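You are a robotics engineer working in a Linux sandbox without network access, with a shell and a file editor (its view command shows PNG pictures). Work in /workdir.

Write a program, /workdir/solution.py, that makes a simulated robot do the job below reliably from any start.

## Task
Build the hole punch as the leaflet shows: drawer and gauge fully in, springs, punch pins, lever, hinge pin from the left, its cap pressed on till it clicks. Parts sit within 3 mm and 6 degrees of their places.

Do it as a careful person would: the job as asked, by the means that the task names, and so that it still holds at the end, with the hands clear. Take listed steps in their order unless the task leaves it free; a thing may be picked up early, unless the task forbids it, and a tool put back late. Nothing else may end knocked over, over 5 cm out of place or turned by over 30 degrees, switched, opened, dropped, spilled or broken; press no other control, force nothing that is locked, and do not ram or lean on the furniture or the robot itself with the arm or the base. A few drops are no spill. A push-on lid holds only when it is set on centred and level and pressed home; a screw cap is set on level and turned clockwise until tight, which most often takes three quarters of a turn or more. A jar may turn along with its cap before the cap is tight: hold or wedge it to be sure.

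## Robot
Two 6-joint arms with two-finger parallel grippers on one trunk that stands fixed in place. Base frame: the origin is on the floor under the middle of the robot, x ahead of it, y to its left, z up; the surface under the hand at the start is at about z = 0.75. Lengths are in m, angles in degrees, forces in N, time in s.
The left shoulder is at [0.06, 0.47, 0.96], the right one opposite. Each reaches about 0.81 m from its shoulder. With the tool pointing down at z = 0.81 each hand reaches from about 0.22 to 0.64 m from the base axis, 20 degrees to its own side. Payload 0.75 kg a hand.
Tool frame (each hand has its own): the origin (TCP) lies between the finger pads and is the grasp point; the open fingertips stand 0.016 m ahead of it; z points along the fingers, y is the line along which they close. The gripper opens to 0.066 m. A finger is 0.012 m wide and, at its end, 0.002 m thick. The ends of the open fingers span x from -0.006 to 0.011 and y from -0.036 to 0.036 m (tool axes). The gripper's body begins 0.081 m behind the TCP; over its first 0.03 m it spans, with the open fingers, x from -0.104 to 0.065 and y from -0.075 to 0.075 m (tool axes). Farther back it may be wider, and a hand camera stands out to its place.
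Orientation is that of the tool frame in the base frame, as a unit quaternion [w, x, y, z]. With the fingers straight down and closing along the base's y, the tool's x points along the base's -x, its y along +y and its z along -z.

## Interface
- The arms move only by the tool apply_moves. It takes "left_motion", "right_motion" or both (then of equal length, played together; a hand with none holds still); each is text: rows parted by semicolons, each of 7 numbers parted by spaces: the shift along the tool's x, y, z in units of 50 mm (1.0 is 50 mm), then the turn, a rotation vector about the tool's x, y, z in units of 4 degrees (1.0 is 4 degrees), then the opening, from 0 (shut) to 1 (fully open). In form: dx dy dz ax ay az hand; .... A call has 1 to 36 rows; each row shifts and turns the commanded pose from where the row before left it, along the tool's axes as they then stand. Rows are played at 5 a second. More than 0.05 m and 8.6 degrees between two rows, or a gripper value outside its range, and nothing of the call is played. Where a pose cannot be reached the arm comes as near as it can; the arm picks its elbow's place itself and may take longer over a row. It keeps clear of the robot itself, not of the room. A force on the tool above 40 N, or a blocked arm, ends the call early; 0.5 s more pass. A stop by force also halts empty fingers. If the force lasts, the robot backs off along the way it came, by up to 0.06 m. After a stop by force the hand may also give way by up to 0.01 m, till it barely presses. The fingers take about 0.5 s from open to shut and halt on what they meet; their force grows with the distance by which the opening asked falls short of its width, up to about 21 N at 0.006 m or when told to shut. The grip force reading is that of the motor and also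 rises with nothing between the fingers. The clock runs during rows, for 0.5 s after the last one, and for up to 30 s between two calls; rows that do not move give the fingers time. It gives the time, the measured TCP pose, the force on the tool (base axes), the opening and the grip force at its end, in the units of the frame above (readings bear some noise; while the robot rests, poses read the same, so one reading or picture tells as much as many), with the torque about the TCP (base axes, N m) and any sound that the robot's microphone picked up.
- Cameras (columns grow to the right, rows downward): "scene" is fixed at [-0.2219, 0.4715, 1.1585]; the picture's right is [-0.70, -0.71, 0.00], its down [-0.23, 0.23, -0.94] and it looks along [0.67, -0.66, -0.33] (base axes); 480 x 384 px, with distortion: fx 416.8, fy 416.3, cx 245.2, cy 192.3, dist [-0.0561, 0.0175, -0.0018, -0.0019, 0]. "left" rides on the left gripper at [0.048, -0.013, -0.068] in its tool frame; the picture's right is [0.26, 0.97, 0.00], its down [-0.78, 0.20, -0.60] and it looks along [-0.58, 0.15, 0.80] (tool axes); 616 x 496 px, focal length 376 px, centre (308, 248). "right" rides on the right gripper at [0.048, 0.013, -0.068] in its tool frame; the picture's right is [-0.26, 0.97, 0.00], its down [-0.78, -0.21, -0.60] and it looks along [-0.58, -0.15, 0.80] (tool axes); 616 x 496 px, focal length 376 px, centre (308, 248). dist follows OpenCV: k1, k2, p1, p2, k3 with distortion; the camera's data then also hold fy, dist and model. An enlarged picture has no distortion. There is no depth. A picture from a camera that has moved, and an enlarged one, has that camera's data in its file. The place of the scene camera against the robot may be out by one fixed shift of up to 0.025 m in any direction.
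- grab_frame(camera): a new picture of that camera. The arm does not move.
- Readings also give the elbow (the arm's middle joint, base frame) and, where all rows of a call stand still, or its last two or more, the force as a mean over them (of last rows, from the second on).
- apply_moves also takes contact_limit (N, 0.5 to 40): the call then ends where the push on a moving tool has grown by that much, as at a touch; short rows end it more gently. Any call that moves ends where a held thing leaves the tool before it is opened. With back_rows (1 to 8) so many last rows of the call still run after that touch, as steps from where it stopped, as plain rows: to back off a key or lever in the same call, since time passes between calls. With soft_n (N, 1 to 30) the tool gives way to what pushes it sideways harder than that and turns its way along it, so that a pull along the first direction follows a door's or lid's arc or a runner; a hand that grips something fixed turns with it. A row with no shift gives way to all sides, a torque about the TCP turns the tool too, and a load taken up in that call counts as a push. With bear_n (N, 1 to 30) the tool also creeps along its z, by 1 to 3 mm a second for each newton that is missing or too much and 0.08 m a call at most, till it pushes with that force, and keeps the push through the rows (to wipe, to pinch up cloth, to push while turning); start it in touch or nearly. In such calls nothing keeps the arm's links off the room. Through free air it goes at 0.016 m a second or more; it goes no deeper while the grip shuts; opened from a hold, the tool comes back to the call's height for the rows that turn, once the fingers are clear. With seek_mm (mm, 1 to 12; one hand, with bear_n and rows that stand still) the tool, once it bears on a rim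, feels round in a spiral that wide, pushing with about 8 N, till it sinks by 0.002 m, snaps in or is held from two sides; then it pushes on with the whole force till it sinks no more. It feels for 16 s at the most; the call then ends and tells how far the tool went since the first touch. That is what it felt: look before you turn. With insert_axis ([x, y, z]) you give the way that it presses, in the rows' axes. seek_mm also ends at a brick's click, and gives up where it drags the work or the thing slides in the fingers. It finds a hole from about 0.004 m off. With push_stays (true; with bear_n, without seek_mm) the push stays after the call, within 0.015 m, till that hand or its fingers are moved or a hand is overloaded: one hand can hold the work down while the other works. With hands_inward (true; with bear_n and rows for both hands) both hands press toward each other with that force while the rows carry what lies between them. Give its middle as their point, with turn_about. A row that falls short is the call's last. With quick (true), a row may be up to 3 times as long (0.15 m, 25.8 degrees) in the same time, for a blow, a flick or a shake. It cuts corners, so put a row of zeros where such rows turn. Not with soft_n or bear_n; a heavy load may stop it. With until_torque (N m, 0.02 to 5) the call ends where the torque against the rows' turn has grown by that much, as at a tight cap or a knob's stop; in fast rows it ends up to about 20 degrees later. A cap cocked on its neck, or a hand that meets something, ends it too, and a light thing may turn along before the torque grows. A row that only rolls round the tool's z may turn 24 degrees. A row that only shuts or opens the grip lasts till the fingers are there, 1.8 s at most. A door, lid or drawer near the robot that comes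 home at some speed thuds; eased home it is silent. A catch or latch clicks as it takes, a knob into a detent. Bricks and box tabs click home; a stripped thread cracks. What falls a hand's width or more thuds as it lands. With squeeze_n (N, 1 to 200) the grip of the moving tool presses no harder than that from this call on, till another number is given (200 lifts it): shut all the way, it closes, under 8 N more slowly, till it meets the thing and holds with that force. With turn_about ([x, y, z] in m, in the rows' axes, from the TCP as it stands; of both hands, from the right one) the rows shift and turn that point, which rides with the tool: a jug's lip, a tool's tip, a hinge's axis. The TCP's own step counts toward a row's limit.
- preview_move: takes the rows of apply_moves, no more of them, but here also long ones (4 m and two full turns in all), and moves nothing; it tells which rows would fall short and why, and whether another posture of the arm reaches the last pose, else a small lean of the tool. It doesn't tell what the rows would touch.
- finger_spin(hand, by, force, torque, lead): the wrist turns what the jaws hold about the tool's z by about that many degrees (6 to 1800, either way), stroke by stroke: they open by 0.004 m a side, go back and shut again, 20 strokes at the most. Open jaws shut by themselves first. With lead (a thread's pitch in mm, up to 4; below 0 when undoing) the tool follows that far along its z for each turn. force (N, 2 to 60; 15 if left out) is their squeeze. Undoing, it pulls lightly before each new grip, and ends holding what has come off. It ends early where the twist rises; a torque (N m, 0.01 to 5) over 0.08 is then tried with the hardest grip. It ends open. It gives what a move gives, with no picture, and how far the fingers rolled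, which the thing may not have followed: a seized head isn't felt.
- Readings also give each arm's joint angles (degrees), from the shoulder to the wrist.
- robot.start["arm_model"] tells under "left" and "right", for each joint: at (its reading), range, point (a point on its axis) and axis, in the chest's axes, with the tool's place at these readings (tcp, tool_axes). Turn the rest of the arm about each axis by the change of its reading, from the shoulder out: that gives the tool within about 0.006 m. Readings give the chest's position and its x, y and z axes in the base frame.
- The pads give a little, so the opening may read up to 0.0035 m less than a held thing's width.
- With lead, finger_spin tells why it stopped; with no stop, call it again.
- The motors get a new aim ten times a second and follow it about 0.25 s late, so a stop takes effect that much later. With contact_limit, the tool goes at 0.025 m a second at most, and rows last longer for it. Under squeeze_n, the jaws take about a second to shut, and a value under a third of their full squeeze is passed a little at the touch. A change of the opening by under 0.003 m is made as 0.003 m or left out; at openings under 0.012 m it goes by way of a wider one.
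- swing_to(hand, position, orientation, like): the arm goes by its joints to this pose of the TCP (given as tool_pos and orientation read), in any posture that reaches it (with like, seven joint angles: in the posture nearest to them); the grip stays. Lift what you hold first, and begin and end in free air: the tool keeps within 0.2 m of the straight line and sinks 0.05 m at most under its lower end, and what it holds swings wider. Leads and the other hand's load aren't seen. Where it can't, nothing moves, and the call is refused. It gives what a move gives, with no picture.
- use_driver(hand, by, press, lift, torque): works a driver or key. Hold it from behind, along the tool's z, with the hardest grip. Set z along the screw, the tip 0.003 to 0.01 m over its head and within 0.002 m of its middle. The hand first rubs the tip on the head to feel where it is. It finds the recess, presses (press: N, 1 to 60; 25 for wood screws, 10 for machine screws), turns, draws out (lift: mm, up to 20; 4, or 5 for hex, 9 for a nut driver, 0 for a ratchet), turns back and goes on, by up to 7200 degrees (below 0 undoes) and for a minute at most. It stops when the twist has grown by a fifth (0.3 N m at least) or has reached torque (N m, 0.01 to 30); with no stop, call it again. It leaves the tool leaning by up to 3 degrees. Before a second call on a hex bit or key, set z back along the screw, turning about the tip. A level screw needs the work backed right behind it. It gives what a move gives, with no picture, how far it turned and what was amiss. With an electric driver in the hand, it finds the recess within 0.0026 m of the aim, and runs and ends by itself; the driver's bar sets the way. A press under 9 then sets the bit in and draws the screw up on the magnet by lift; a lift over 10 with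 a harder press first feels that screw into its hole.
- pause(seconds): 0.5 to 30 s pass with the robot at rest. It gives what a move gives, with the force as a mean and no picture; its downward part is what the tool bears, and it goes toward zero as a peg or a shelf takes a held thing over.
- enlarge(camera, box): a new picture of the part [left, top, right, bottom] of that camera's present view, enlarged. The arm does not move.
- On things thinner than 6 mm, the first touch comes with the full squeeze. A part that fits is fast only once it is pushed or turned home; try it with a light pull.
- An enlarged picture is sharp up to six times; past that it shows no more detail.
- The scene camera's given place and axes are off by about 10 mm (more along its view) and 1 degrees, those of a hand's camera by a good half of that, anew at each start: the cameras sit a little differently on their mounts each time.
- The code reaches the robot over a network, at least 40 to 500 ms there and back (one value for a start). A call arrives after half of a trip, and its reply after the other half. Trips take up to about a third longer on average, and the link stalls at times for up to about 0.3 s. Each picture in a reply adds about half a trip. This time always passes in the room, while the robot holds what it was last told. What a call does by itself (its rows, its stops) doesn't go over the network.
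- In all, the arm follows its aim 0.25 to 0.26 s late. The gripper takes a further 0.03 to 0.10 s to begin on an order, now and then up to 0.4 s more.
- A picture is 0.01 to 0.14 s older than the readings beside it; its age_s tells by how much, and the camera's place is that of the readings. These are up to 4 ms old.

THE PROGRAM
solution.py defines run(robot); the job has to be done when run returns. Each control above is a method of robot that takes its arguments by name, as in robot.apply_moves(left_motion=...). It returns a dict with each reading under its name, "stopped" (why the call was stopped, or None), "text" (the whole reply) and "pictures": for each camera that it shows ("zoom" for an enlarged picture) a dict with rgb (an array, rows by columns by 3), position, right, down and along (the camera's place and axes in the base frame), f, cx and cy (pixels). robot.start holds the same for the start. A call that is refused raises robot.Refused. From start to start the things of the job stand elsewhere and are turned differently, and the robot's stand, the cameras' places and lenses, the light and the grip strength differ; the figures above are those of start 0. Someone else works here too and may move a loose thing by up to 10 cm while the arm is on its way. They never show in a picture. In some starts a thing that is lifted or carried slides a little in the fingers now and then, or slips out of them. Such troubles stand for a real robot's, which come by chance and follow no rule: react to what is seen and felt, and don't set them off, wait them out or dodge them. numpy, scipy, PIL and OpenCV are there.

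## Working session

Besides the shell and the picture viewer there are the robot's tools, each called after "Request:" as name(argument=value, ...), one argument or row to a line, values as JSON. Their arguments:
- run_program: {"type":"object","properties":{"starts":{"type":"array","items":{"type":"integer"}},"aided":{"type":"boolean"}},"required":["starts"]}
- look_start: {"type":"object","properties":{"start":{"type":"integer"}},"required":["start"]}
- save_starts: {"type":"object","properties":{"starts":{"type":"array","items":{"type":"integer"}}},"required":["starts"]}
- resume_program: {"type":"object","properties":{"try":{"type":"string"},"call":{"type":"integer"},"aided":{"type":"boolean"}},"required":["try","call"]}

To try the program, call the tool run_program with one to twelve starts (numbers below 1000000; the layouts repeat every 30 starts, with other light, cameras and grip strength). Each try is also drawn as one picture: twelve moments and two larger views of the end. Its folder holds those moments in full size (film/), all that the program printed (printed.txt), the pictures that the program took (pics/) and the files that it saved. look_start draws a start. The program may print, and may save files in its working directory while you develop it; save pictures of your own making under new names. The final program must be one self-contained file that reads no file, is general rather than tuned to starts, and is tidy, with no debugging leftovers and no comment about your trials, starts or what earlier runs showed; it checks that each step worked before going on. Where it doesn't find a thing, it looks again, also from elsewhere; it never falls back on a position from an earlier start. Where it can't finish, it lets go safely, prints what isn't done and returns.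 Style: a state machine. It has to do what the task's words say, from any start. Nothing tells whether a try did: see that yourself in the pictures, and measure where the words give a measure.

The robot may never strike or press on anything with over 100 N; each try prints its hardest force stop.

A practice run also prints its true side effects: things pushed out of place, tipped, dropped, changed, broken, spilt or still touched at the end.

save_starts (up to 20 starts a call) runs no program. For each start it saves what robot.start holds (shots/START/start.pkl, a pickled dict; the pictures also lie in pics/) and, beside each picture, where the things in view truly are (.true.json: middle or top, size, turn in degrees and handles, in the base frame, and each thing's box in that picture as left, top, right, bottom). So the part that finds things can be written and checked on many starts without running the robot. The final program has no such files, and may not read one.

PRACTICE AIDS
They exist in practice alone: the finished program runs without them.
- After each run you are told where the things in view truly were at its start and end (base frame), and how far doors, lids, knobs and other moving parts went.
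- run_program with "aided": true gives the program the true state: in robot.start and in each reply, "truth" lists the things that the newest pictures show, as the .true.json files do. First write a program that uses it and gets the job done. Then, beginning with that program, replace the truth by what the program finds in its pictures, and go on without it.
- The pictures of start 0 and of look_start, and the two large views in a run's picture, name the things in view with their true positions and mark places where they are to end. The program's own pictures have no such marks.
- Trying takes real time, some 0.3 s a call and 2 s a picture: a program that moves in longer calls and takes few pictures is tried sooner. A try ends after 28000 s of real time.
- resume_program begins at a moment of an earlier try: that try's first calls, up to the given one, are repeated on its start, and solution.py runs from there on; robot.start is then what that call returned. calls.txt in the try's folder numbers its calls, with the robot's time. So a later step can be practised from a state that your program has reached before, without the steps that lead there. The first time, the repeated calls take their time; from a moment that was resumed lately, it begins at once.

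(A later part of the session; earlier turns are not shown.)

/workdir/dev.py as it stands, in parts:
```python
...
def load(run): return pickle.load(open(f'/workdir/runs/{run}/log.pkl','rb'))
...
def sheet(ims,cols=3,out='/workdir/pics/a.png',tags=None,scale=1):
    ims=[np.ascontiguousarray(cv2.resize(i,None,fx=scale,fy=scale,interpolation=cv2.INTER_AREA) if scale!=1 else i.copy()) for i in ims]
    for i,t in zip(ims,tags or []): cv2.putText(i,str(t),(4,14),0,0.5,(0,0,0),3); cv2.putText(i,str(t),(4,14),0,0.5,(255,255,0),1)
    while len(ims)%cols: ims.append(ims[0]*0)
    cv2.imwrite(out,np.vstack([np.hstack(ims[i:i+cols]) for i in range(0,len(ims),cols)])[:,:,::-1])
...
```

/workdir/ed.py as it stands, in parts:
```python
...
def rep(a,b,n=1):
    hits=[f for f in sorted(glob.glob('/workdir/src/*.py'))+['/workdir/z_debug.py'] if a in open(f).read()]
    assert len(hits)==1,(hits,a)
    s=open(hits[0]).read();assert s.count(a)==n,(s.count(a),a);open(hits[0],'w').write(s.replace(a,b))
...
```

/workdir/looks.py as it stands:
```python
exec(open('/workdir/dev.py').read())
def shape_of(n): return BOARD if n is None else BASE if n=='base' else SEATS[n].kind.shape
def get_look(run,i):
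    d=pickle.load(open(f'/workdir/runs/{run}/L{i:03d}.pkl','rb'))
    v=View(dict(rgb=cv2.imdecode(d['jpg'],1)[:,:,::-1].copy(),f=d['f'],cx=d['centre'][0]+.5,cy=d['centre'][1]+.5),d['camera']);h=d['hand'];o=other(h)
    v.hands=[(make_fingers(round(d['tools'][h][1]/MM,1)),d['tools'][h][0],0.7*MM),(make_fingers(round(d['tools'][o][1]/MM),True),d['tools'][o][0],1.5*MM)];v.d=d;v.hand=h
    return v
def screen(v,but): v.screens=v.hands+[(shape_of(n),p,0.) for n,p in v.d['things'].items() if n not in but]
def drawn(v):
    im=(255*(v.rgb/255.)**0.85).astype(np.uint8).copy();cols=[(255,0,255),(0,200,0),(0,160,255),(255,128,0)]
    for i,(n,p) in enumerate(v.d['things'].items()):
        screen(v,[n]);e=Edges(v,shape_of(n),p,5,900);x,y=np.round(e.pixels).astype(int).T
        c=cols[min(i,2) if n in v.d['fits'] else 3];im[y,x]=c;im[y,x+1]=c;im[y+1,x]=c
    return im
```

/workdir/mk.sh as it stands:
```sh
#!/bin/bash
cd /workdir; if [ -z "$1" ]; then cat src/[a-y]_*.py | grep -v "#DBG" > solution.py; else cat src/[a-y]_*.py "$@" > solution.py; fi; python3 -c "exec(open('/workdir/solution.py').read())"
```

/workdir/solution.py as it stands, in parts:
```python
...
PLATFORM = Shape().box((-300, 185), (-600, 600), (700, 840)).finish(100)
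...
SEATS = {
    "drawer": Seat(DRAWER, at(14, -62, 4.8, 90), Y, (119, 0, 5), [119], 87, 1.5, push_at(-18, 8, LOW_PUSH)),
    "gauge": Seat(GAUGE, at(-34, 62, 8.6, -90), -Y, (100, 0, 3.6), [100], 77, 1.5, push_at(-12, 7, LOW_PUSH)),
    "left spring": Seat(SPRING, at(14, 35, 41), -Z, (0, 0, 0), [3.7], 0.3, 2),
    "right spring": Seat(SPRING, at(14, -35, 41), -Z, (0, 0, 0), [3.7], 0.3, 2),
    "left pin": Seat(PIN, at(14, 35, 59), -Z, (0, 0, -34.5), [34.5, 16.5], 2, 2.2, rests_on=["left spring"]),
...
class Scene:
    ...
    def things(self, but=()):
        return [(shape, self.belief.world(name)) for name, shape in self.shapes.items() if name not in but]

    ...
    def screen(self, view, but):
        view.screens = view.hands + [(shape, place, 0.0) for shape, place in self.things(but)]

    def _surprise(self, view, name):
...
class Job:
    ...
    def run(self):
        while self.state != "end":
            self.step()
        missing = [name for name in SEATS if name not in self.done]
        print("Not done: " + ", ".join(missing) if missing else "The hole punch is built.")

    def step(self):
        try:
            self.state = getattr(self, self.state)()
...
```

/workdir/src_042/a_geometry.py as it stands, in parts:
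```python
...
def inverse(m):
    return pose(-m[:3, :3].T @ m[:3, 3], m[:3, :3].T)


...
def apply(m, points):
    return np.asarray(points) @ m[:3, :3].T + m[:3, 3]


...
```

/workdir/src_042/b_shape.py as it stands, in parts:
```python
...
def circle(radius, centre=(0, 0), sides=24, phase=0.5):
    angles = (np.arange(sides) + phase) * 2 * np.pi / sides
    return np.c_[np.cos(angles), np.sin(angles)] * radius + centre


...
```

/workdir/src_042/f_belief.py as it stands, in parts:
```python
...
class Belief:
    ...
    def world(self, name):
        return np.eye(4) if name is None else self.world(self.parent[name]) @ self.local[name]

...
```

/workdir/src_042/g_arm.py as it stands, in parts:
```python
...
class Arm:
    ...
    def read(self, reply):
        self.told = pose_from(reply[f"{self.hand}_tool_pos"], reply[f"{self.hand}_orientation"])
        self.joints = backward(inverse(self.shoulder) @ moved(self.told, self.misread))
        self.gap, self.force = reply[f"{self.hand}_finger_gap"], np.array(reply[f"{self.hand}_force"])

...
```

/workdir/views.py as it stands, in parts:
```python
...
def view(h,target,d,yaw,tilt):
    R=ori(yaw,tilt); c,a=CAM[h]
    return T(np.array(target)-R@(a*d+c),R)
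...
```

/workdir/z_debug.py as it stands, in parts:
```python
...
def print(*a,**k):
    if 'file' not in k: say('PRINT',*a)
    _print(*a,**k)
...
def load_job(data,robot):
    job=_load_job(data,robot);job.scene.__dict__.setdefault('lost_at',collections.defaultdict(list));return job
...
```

```bash
cd /workdir && cat z_debug.py && cat show.py && cat p1.py && grep -n "L4[0-9] \|L5[0-9] " runs/042_start1376/out.txt | head -40
```

```text
def yaw_of(d): return np.arctan2(d[1],d[0])/DEG
import pickle,time,os,copy,traceback,io,base64,zlib
np.set_printoptions(precision=2,suppress=True,linewidth=220)
U=np.r_[[1000]*3,[57.3]*3];DBG=dict(n=0,calls=0,t0=time.process_time(),k=0);RESUME=None;LIMIT=6
def say(*a):
    print(f"[{DBG['calls']}]",*a,file=open('out.txt','a'))
def track(M,r,*a,**k):
    for h in a[0]:
        A=M.arms[h];q=A.aim-sag_and_friction(A.joints)[0];T=forward(A.joints);d=difference(forward(q),T)
        print(DBG['calls'],h[0],len(a[0][h]),(A.joints/DEG).round().astype(int),'res',(A.joints-q)/DEG,'mm',(T[:3,3]-forward(q)[:3,3])*1000,'F',A.force,file=open('track.txt','a'))
def _wrap(cls,name,after):
    f=getattr(cls,name)
    def g(self,*a,**k):
        r=f(self,*a,**k);after(self,r,*a,**k);return r
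    setattr(cls,name,g)
class _Counting:
    def __init__(s,r): s.r=r;s.start=r.start;s.Refused=r.Refused
    def __getattr__(s,n):
        def call(**k):
            try: o=getattr(s.r,n)(**k)
            except s.r.Refused as e: say('REFUSED',n,str(e)[:200]);raise
            DBG['calls']+=1;DBG['t']=o.get('time_s',DBG.get('t'))
            if o.get('stopped'): say('STOPPED',o['stopped'])
            if n in('enlarge','grab_frame') and (DBG['calls']<8 or any(w in o['text'] for w in('heard','snap','click','thud'))): say('PICTEXT',o['text'][:300].replace('\n',' / '))
            for line in o['text'].split('\n') if n not in('enlarge','grab_frame') else []:
                if line.strip() and not line.startswith(('left_','right_','chest','time_s','left joints','right joints')): say('TEXT',line[:300])
            return o
        return call
def _looked(S,v,hand,*a,**k):
    DBG['n']+=1
    d=dict(jpg=cv2.imencode('.jpg',v.rgb[:,:,::-1],[1,96])[1],f=v.f,centre=v.centre,camera=v.camera,hand=hand,things={n:S.belief.world(n) for n in S.shapes},fits=list(v.fits),
           tools={h:(S.belief.world(h),S.arms[h].gap+0.002*(S.held_by(h) is not None)) for h in HANDS})
    pickle.dump(d,open(f"L{DBG['n']:03d}.pkl",'wb'))
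    say(f"L{DBG['n']}",hand,f"z{v.f/376:.1f}",' '.join(f"{n or 'board'}:{f.support:.2f}/{f.count}{'' if f.taken else '!'}{f.note}" for n,f in v.fits.items() if f.count))
_wrap(Scene,'look',_looked);_wrap(Mover,'play',track)
_measure=Scene.measure
def measure(S,v,n):
    c=v.hand+' camera';r0=inverse(S.belief.world(c))@S.belief.world(n);f=_measure(S,v,n);r1=inverse(S.belief.world(c))@S.belief.world(n)
    m=S.shapes[n].middle if n else apply(inverse(r0),[0,0,0.15]);f.note=f"({np.linalg.norm(apply(r1,m)-apply(r0,m))*1000:.1f},{size_of(difference(r0,r1))[1]:.1f}d)";return f
Scene.measure=measure
def fmtp(M): return f"{M[:3,3]*1000} {turn_vector(M[:3,:3])/DEG}"
_wrap(Finder,'find',lambda F,r,n,*a,**k:say('find',n,r and fmtp(F.belief.world(n)),'merit',getattr(F,'merit',0),f"cpu {time.process_time()-DBG['t0']:.0f}"))
_wrap(Scene,'find_fingers',lambda S,r,h:say('fingers',h,r,difference(S.arms[h].mount,S.belief.local[h+' camera'])*U))
_wrap(Scene,'find_board',lambda S,r,h:say('board',h,r))
_wrap(Planner,'stopover',lambda P,r,n,*a:say('stopover',n,r and (fmtp(r[0]),r[1].hand,r[1].lean)))
_wrap(Handler,'pick',lambda H,r,n,p:say('picked',n,p.hand,p.lean,'gap',round(H.scene.arms[p.hand].gap*1000,1),'slip',difference(inverse(p.hold),H.belief.local[n])*U))
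_wrap(Router,'watch',lambda R,r,h,*a:say('watch',h,r,R.belief.world(h+' camera')[:3,3]*1000))
def _fit(tag):
    def f(F,r,*a,**k):
        al,si=F.error();ex=()
        if tag=='look':
            ex=('base',F.belief.world('base')[:2,3]*1000,round(yaw_of(F.belief.world('base')[:3,0]),1))
            if isinstance(F,Pushing): ex+=('play',difference(np.eye(4),F.belief.local[F.hand])*U)
        say('  ',type(F).__name__[0],F.hand[0],tag,*((round(a[tag=='peck']*1000,1),) if tag!='look' else ()),f'short {al*1000:.1f} aside',np.round(si*1000,1),'rot',np.round(difference(F.tool(al),F.belief.world(F.hand))[3:]*57.3,1),'F',F.scene.arms[F.hand].force,*ex)
    return f
for n in('look','peck','go_on'): _wrap(Fitting,n,_fit(n))
_wrap(Guide,'slide_to',_fit('slide'));_wrap(Pushing,'look',_fit('look'))
_wrap(Pushing,'aims_toward',lambda F,r,f:say('   force',F.hand,f))
_wrap(Fitting,'feel_rim',lambda F,r:say('   rim done',np.round(F.error()[0]*1000,1),np.round(F.error()[1]*1000,1)))
_wrap(Scene,'prefers',lambda S,r,v,n,*a:say('prefers',n,r))
def _checked(J,r):
    s=SEATS[J.name];say('check',J.name,r,np.array(s.misfit(J.belief.local[J.name],s.mark))*[1000,1000,1],fmtp(inverse(s.pose)@J.belief.local[J.name]),'base',fmtp(J.belief.world('base')))
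_wrap(Job,'check',_checked)
_wrap(Handler,'examine',lambda H,r,n:say('examine',n,r,np.array(SEATS[n].misfit(H.belief.local[n],SEATS[n].mark))*[1000,1000,1]))
_wrap(Pushing,'push_home',lambda F,r,b:say('pushed',F.name,F.hand,F.plan.lean,round(F.error()[0]*1000,1),'base',fmtp(F.belief.world('base'))))
_print=print
def print(*a,**k):
    if 'file' not in k: say('PRINT',*a)
    _print(*a,**k)
def _statics():
    d={}
    for k,v in list(globals().items()):
        if isinstance(v,(type,Shape,Kind)) and not k.startswith('_'): d[k]=v
    for k,s in SEATS.items():
        d['seat',k]=s;d['shape',k]=s.kind.shape
        for i,g in enumerate(s.kind.grips+[s.push]):
            if g: d['grip',k,i]=g
    return d
def dump_job(job):
    ids={id(v):k for k,v in _statics().items()};ids[id(job.scene.robot)]='robot'
    for v in job.scene.lenses.values(): v.rgb=v.smooth=None;v.hands=[]
    class P(pickle.Pickler):
        def persistent_id(s,o): return ids.get(id(o))
    b=io.BytesIO();P(b).dump((job,{k:DBG[k] for k in('n','calls','k')}));return b.getvalue()
def load_job(data,robot):
    job=_load_job(data,robot);job.scene.__dict__.setdefault('lost_at',collections.defaultdict(list));return job
def _load_job(data,robot):
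    d=_statics();d['robot']=robot
    class P(pickle.Unpickler):
        def persistent_load(s,k): return d[k]
    job,dbg=P(io.BytesIO(data)).load();DBG.update(dbg);return job
_step=Job.step
def step(J):
    if sum(J.setbacks.values())>LIMIT or time.process_time()-DBG["t0"]>1500: J.state='end';say('DEV STOP');return
    DBG['k']+=1;open(f"S{DBG['k']:02d}.pkl",'wb').write(dump_job(J))
    say(f"==== S{DBG['k']:02d}",J.state,J.name,J.plan and (J.plan.hand,J.plan.lean),f"cpu {time.process_time()-DBG['t0']:.0f} t {DBG.get('t')}");_step(J)
Job.step=step
def run(robot):
    robot=_Counting(robot)
    try:
        J=load_job(zlib.decompress(base64.b64decode(RESUME)),robot) if RESUME else Job(robot)
        if RESUME:
            DBG['k']-=1
            if 'left_tool_pos' in robot.start:
                J.mover.take(robot.start)
                for A in J.mover.arms.values():
                    if A.gap>A.opening+0.004 and not J.scene.held_by(A.hand) or A.gap<A.opening-0.004: A.opening=A.gap
            for h in HANDS: J.mover.anchor(h)
        go(J)
    except Exception: say(traceback.format_exc());print(traceback.format_exc()[-300:])
def go(J): J.run();say('END',f"cpu {time.process_time()-DBG['t0']:.0f} t {DBG.get('t')}")
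exec(open('/workdir/looks.py').read())
I=[int(a) for a in sys.argv[2].split(',')]
sheet([drawn(get_look(sys.argv[1],i)) for i in I],int(sys.argv[3]) if len(sys.argv)>3 else 3,tags=I,scale=float(sys.argv[4]) if len(sys.argv)>4 else 0.85)
exec(open('/workdir/dev.py').read());exec(open('/workdir/z_debug.py').read())
def say(*a): pass
class R0:
    Refused=Exception
def job_of(run,k): return load_job(open(f'/workdir/runs/{run}/S{k:02d}.pkl','rb').read(),R0())
if __name__=='__main__':
    J=job_of('019_start0',2);B=J.belief;P=J.planner;S=J.scene
    for n,seat in SEATS.items():
        t=time.time();pl=P.to_seat(n,seat,B.world(n));print(n,[(p.hand,p.lean,round(float(p.cost))) for p in pl[:4]],round(time.time()-t,1))
        if not pl:
            r=P.stopover(n,seat,B.world(n));print('  stop',r and (fmtp(r[0]),r[1].hand,r[1].lean),round(time.time()-t,1))
        B.put(n,'base',seat.pose,spread(1,1))
        if seat.push:
            p=P.to_push(n,seat,seat.let_go);print('  push',p and (p.hand,p.lean,p.cost))
            for lean in (30,50,70):
              if n in('cap','hinge pin'):
                T=B.world('base')@seat.pose@seat.push.tool(lean);q=B.joints_for(p.hand,T);Jt=(lever_of(pose(-Grip.NAIL))@joint_twists(q))[:3];Jw=T[:3,:3]@Jt
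                print('    ',lean,q/DEG,'lead deg@25N',Jw.T@seat.way*25/STIFFNESS/DEG,'C mm/N',Jw@(Jw.T@seat.way/STIFFNESS)*1000)
91:[102] L40 left z1.0 board:0.90/206(0.9,0.1d) base:0.34/73!(0.0,0.0d) gauge:0.88/90(0.8,0.8d)
92:[103] L41 left z1.0 board:0.91/181(0.1,0.0d) base:0.36/42!(0.0,0.0d) gauge:0.85/142(1.9,1.3d)
94:[105] L42 left z1.0 board:0.71/118(0.4,0.0d) base:0.25/26!(0.0,0.0d) gauge:0.84/109(0.4,0.5d)
95:[111] L43 left z1.0 board:0.88/101(0.2,0.1d) gauge:0.78/140(0.9,0.5d)
97:[113] L44 left z1.0 board:0.94/81(0.5,0.1d) gauge:0.74/142(0.2,0.2d)
98:[114] L45 left z1.0 board:0.98/77(0.0,0.0d) gauge:0.73/148(0.1,0.1d)
101:[119] L46 left z1.0 board:0.92/132(1.5,0.3d) gauge:0.97/46(0.5,0.7d)
102:[120] L47 left z1.0 board:0.93/134(0.2,0.1d) gauge:0.97/47(0.3,0.1d)
104:[122] L48 left z1.0 board:0.95/128(0.7,0.1d) gauge:0.96/60(0.3,0.1d)
105:[128] L49 left z1.0 board:0.92/96(0.2,0.0d) gauge:0.74/97(1.6,1.5d)
108:[131] L50 left z1.0 board:0.86/314(0.5,0.1d) base:0.70/213(0.2,0.1d)
110:[133] L51 right z1.0 board:0.79/420(4.7,0.7d) base:0.77/367(4.8,0.0d)
111:[135] L52 right z1.0 board:0.79/419(0.4,0.1d) base:0.77/365(0.1,0.0d) gauge:0.85/125(4.7,1.0d)
112:[136] L53 right z5.0 board:0.84/118(0.1,0.0d) base:0.73/156(0.4,0.2d) gauge:0.70/197(0.3,1.6d)
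113:[137] L54 left z1.0 board:0.80/148(0.8,0.1d) base:0.69/116(4.8,0.2d) gauge:0.85/134(0.9,0.5d)
114:[138] L55 left z2.2 board:0.78/16(0.2,0.1d) base:0.62/95(0.5,0.0d) gauge:0.73/129(0.3,0.3d)
118:[140] L56 right z5.0 board:0.98/75(0.0,0.0d) base:0.74/243(5.7,0.4d) gauge:0.72/207(0.8,0.1d)
119:[141] L57 left z2.2 board:0.82/115(0.2,0.1d) base:0.76/38(3.8,0.2d) gauge:0.73/131(0.1,0.1d)
122:[147] L58 right z1.0 board:0.93/490(1.0,0.1d) base:0.80/405(9.5,0.2d)
125:[150] L59 left z1.0 board:0.85/323(0.5,0.1d) base:0.70/244(0.3,0.0d)
```

```bash
cd /workdir && sed -n 105,130p runs/042_start1376/out.txt | cut -c1-220; python3 show.py 042_start1376 50,51,53,58 2 1.0
```

```text
[128] L49 left z1.0 board:0.92/96(0.2,0.0d) gauge:0.74/97(1.6,1.5d)
[128] picked gauge left 20 gap 9.9 slip [ 1.71  0.75 -2.43  0.98 -1.08 -0.44]
[128] ==== S12 insert gauge ('left', 20) cpu 72 t 293.3
[131] L50 left z1.0 board:0.86/314(0.5,0.1d) base:0.70/213(0.2,0.1d)
[132] watch right True [-252.3    29.52  168.99]
[133] L51 right z1.0 board:0.79/420(4.7,0.7d) base:0.77/367(4.8,0.0d)
[135] L52 right z1.0 board:0.79/419(0.4,0.1d) base:0.77/365(0.1,0.0d) gauge:0.85/125(4.7,1.0d)
[136] L53 right z5.0 board:0.84/118(0.1,0.0d) base:0.73/156(0.4,0.2d) gauge:0.70/197(0.3,1.6d)
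[137] L54 left z1.0 board:0.80/148(0.8,0.1d) base:0.69/116(4.8,0.2d) gauge:0.85/134(0.9,0.5d)
[138] L55 left z2.2 board:0.78/16(0.2,0.1d) base:0.62/95(0.5,0.0d) gauge:0.73/129(0.3,0.3d)
[138] prefers gauge False
[138]    F l look short 116.2 aside [-5.1 -2.9] rot [ 1.9  0.8 -1.2] F [-1.2  2.6 -1. ] base [-0.19  0.01] 0.0
[139]    F l slide 106.0 short 105.6 aside [ 2.4 -0.1] rot [ 0.  -0.2 -0.2] F [ 2.3 -1.2 -0.4]
[140] L56 right z5.0 board:0.98/75(0.0,0.0d) base:0.74/243(5.7,0.4d) gauge:0.72/207(0.8,0.1d)
[141] L57 left z2.2 board:0.82/115(0.2,0.1d) base:0.76/38(3.8,0.2d) gauge:0.73/131(0.1,0.1d)
[141] PRINT Trouble in insert: the gauge pushes the base along
[141] ==== S13 recover gauge ('left', 20) cpu 77 t 319.5
[147] L58 right z1.0 board:0.93/490(1.0,0.1d) base:0.80/405(9.5,0.2d)
[148] ==== S14 choose gauge ('left', 20) cpu 77 t 341.7
[148] ==== S15 insert gauge ('left', 20) cpu 77 t 341.7
[150] L59 left z1.0 board:0.85/323(0.5,0.1d) base:0.70/244(0.3,0.0d)
[151] watch right True [147.47   3.11 203.45]
[152] L60 right z1.0 board:0.99/152(1.0,0.2d) base:0.78/314(0.2,0.1d)
[154] L61 right z1.0 board:0.97/126(0.1,0.0d) base:0.79/315(0.0,0.0d) gauge:0.71/77(3.3,0.1d)
[155] L62 right z4.9 board:0.95/62(0.3,0.1d) base:0.65/490(0.1,0.0d) gauge:0.51/164(0.9,0.2d)
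[156] L63 left z1.0 board:0.79/201(2.5,0.1d) base:0.63/117(0.5,0.2d) gauge:0.89/137(0.1,0.2d)
```

View /workdir/pics/a.png

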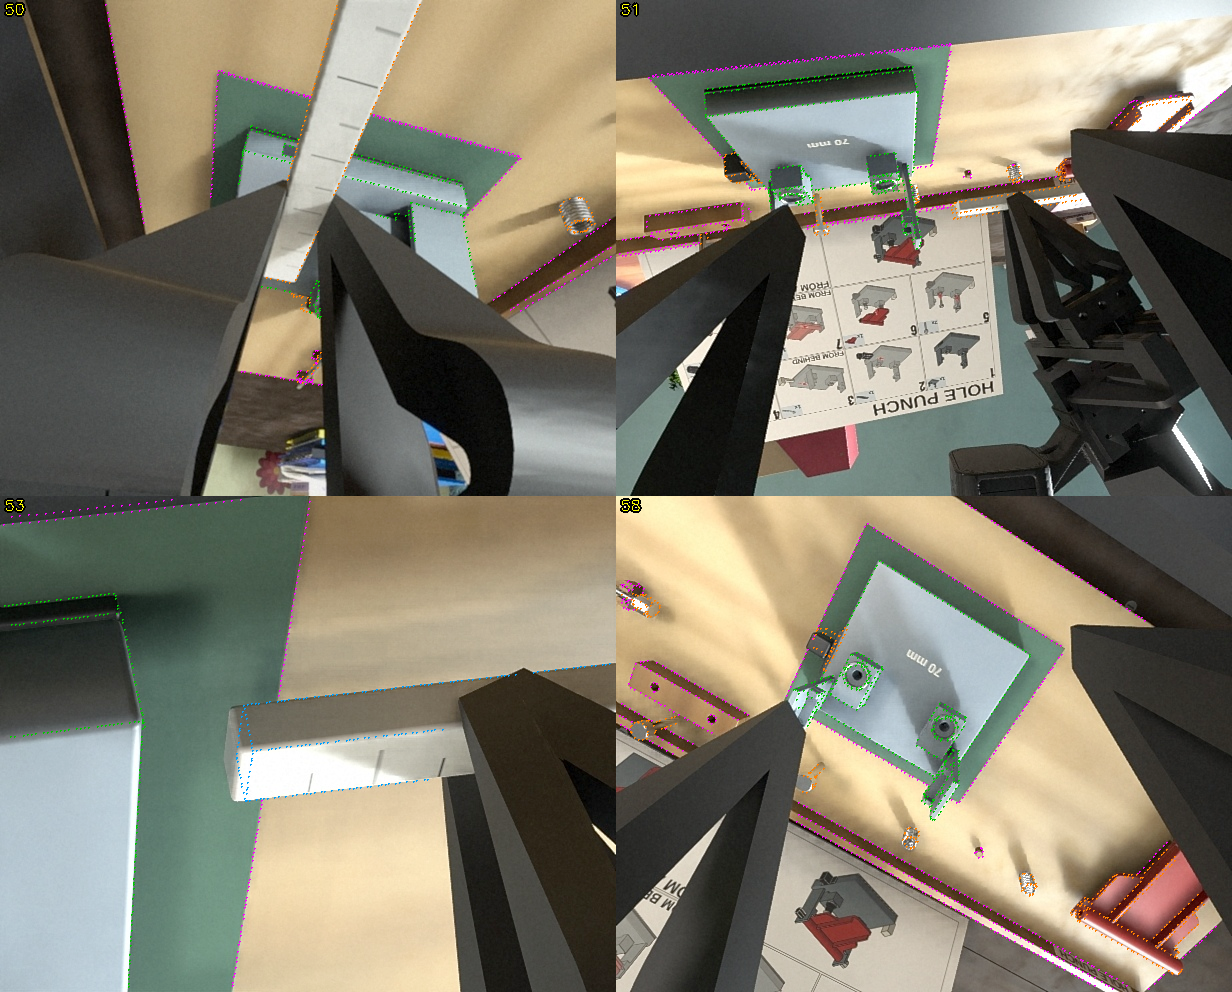

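```bash
cd /workdir && cat looks.py && cat dev.py | head -40 && cat > h9.py <<'E'
exec(open('/workdir/looks.py').read())
import importlib
exec(open('/workdir/z_debug.py').read())
def say(*a): pass
class R0:
    Refused=Exception
def job_of(run,k): return load_job(open(f'/workdir/runs/{run}/S{k:02d}.pkl','rb').read(),R0())
ims=[]
for run,k,i in (('042_start1376',12,51),('042_start1376',12,53),('040_start43',10,42),('042_start1376',12,58)):
    J=job_of(run,k);st=J.belief.world('stand');d=get_look(run,i);print(type(d))
    L=pickle.load(open(f'runs/{run}/L{i:03d}.pkl','rb'))
    im=drawn(d).copy()
    pts=apply(st,np.c_[np.full(600,0.185),np.linspace(-.6,.6,600),np.full(600,0.84)])
    loc=apply(inverse(L['camera']),pts);loc=loc[loc[:,2]>0.01]
    for p in loc[:,:2]/loc[:,2:]*L['f']+L['centre']:
        if abs(p).max()<2000: cv2.circle(im,tuple(int(v) for v in p),1,(255,0,0),-1)
    ims.append(im)
sheet(ims,2,scale=1.0)
E
python3 h9.py
```

```text
exec(open('/workdir/dev.py').read())
def shape_of(n): return BOARD if n is None else BASE if n=='base' else SEATS[n].kind.shape
def get_look(run,i):
    d=pickle.load(open(f'/workdir/runs/{run}/L{i:03d}.pkl','rb'))
    v=View(dict(rgb=cv2.imdecode(d['jpg'],1)[:,:,::-1].copy(),f=d['f'],cx=d['centre'][0]+.5,cy=d['centre'][1]+.5),d['camera']);h=d['hand'];o=other(h)
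    v.hands=[(make_fingers(round(d['tools'][h][1]/MM,1)),d['tools'][h][0],0.7*MM),(make_fingers(round(d['tools'][o][1]/MM),True),d['tools'][o][0],1.5*MM)];v.d=d;v.hand=h
    return v
def screen(v,but): v.screens=v.hands+[(shape_of(n),p,0.) for n,p in v.d['things'].items() if n not in but]
def drawn(v):
    im=(255*(v.rgb/255.)**0.85).astype(np.uint8).copy();cols=[(255,0,255),(0,200,0),(0,160,255),(255,128,0)]
    for i,(n,p) in enumerate(v.d['things'].items()):
        screen(v,[n]);e=Edges(v,shape_of(n),p,5,900);x,y=np.round(e.pixels).astype(int).T
        c=cols[min(i,2) if n in v.d['fits'] else 3];im[y,x]=c;im[y,x+1]=c;im[y+1,x]=c
    return im
import pickle,glob,sys,time,json,os
for _f in sorted(glob.glob('/workdir/src/[a-y]_*.py')): exec(compile(open(_f).read(),_f,'exec'))
np.set_printoptions(precision=3,suppress=True,linewidth=170)
def load(run): return pickle.load(open(f'/workdir/runs/{run}/log.pkl','rb'))
def campose(p): return pose(p['position'],Rotation.from_matrix(np.c_[p['right'],p['down'],p['along']]).as_matrix())
def overlay(view,items,scale=1,gain=None):
    im=view.rgb.astype(np.float32)
    if gain: im=255*(im/255)**gain
    im=cv2.resize(im.astype(np.uint8),None,fx=scale,fy=scale,interpolation=cv2.INTER_CUBIC)
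    cols=[(255,0,255),(0,255,0),(0,200,255),(255,128,0),(255,0,0),(0,0,255)]
    for k,(sh,pl) in enumerate(items):
        e=Edges(view,sh,pl,step=4.0/scale,most=3000)
        for p in e.pixels:
            x,y=np.round((p+0.5)*scale-0.5).astype(int); im[y,x]=cols[k%6]
            if scale<2: im[y,x+1]=cols[k%6]
    return im
def sheet(ims,cols=3,out='/workdir/pics/a.png',tags=None,scale=1):
    ims=[np.ascontiguousarray(cv2.resize(i,None,fx=scale,fy=scale,interpolation=cv2.INTER_AREA) if scale!=1 else i.copy()) for i in ims]
    for i,t in zip(ims,tags or []): cv2.putText(i,str(t),(4,14),0,0.5,(0,0,0),3); cv2.putText(i,str(t),(4,14),0,0.5,(255,255,0),1)
    while len(ims)%cols: ims.append(ims[0]*0)
    cv2.imwrite(out,np.vstack([np.hstack(ims[i:i+cols]) for i in range(0,len(ims),cols)])[:,:,::-1])
def fmt(M): return f"{M[:3,3]*1000} {turn_vector(M[:3,:3])/DEG}"
<class '__main__.View'>
<class '__main__.View'>
<class '__main__.View'>
<class '__main__.View'>
```

View /workdir/pics/a.png

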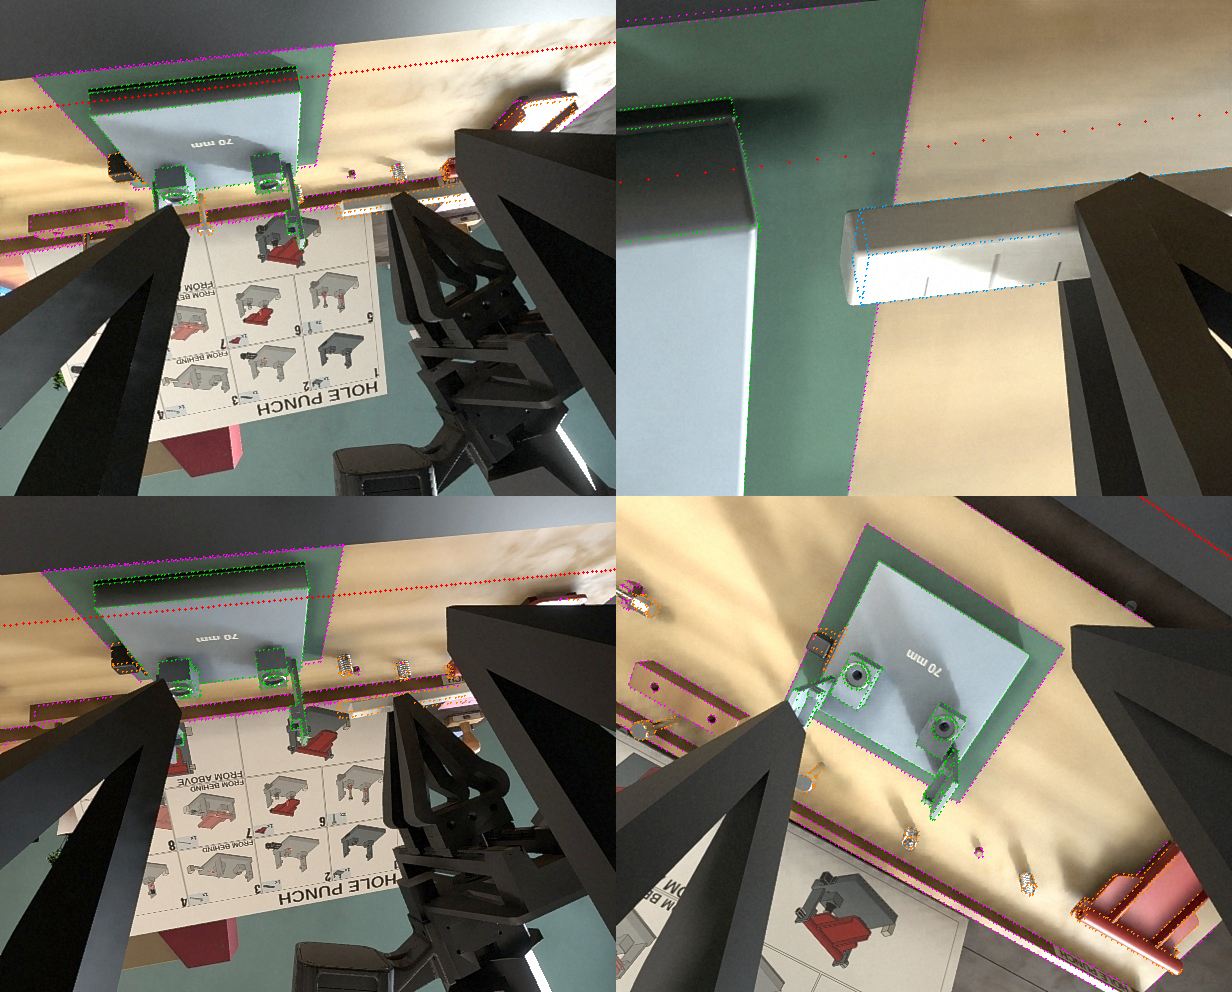

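```bash
cd /workdir && cat ed.py && python3 - <<'E'
from ed import *
rep('''        view.screens = view.hands + [(shape, place, 0.0) for shape, place in self.things(but)]
''','''        solids = self.things(but) + [(PLATFORM, self.belief.world("stand"))]
        view.screens = view.hands + [(shape, place, 0.0) for shape, place in solids]
''')
rep('''        missing = [name for name in SEATS if name not in self.done]
        print("Not done: " + ", ".join(missing) if missing else "The hole punch is built.")
''','''        missing = [name for name in SEATS if name not in self.done]
        print("Not done: " + ", ".join(missing) if missing else "The hole punch is built.")
        if "cap" in self.done and not self.mover.clicked:
            print("The cap is in its place and was pressed hard, but no click was heard.")
''')
E
./mk.sh z_debug.py && grep -n "solids = self.things" solution.py
```

```text
import glob
def rep(a,b,n=1):
    hits=[f for f in sorted(glob.glob('/workdir/src/*.py'))+['/workdir/z_debug.py'] if a in open(f).read()]
    assert len(hits)==1,(hits,a)
    s=open(hits[0]).read();assert s.count(a)==n,(s.count(a),a);open(hits[0],'w').write(s.replace(a,b))
def repspan(a,z,b):
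    "replace from the start of a up to (not including) z"
    hits=[f for f in sorted(glob.glob('/workdir/src/*.py')) if a in open(f).read()]
    assert len(hits)==1,(hits,a)
    s=open(hits[0]).read();assert s.count(a)==1,a;i=s.index(a);j=s.index(z,i+len(a)) if z else len(s);open(hits[0],'w').write(s[:i]+b+s[j:])
1219:        solids = self.things(but) + [(PLATFORM, self.belief.world("stand"))]
```

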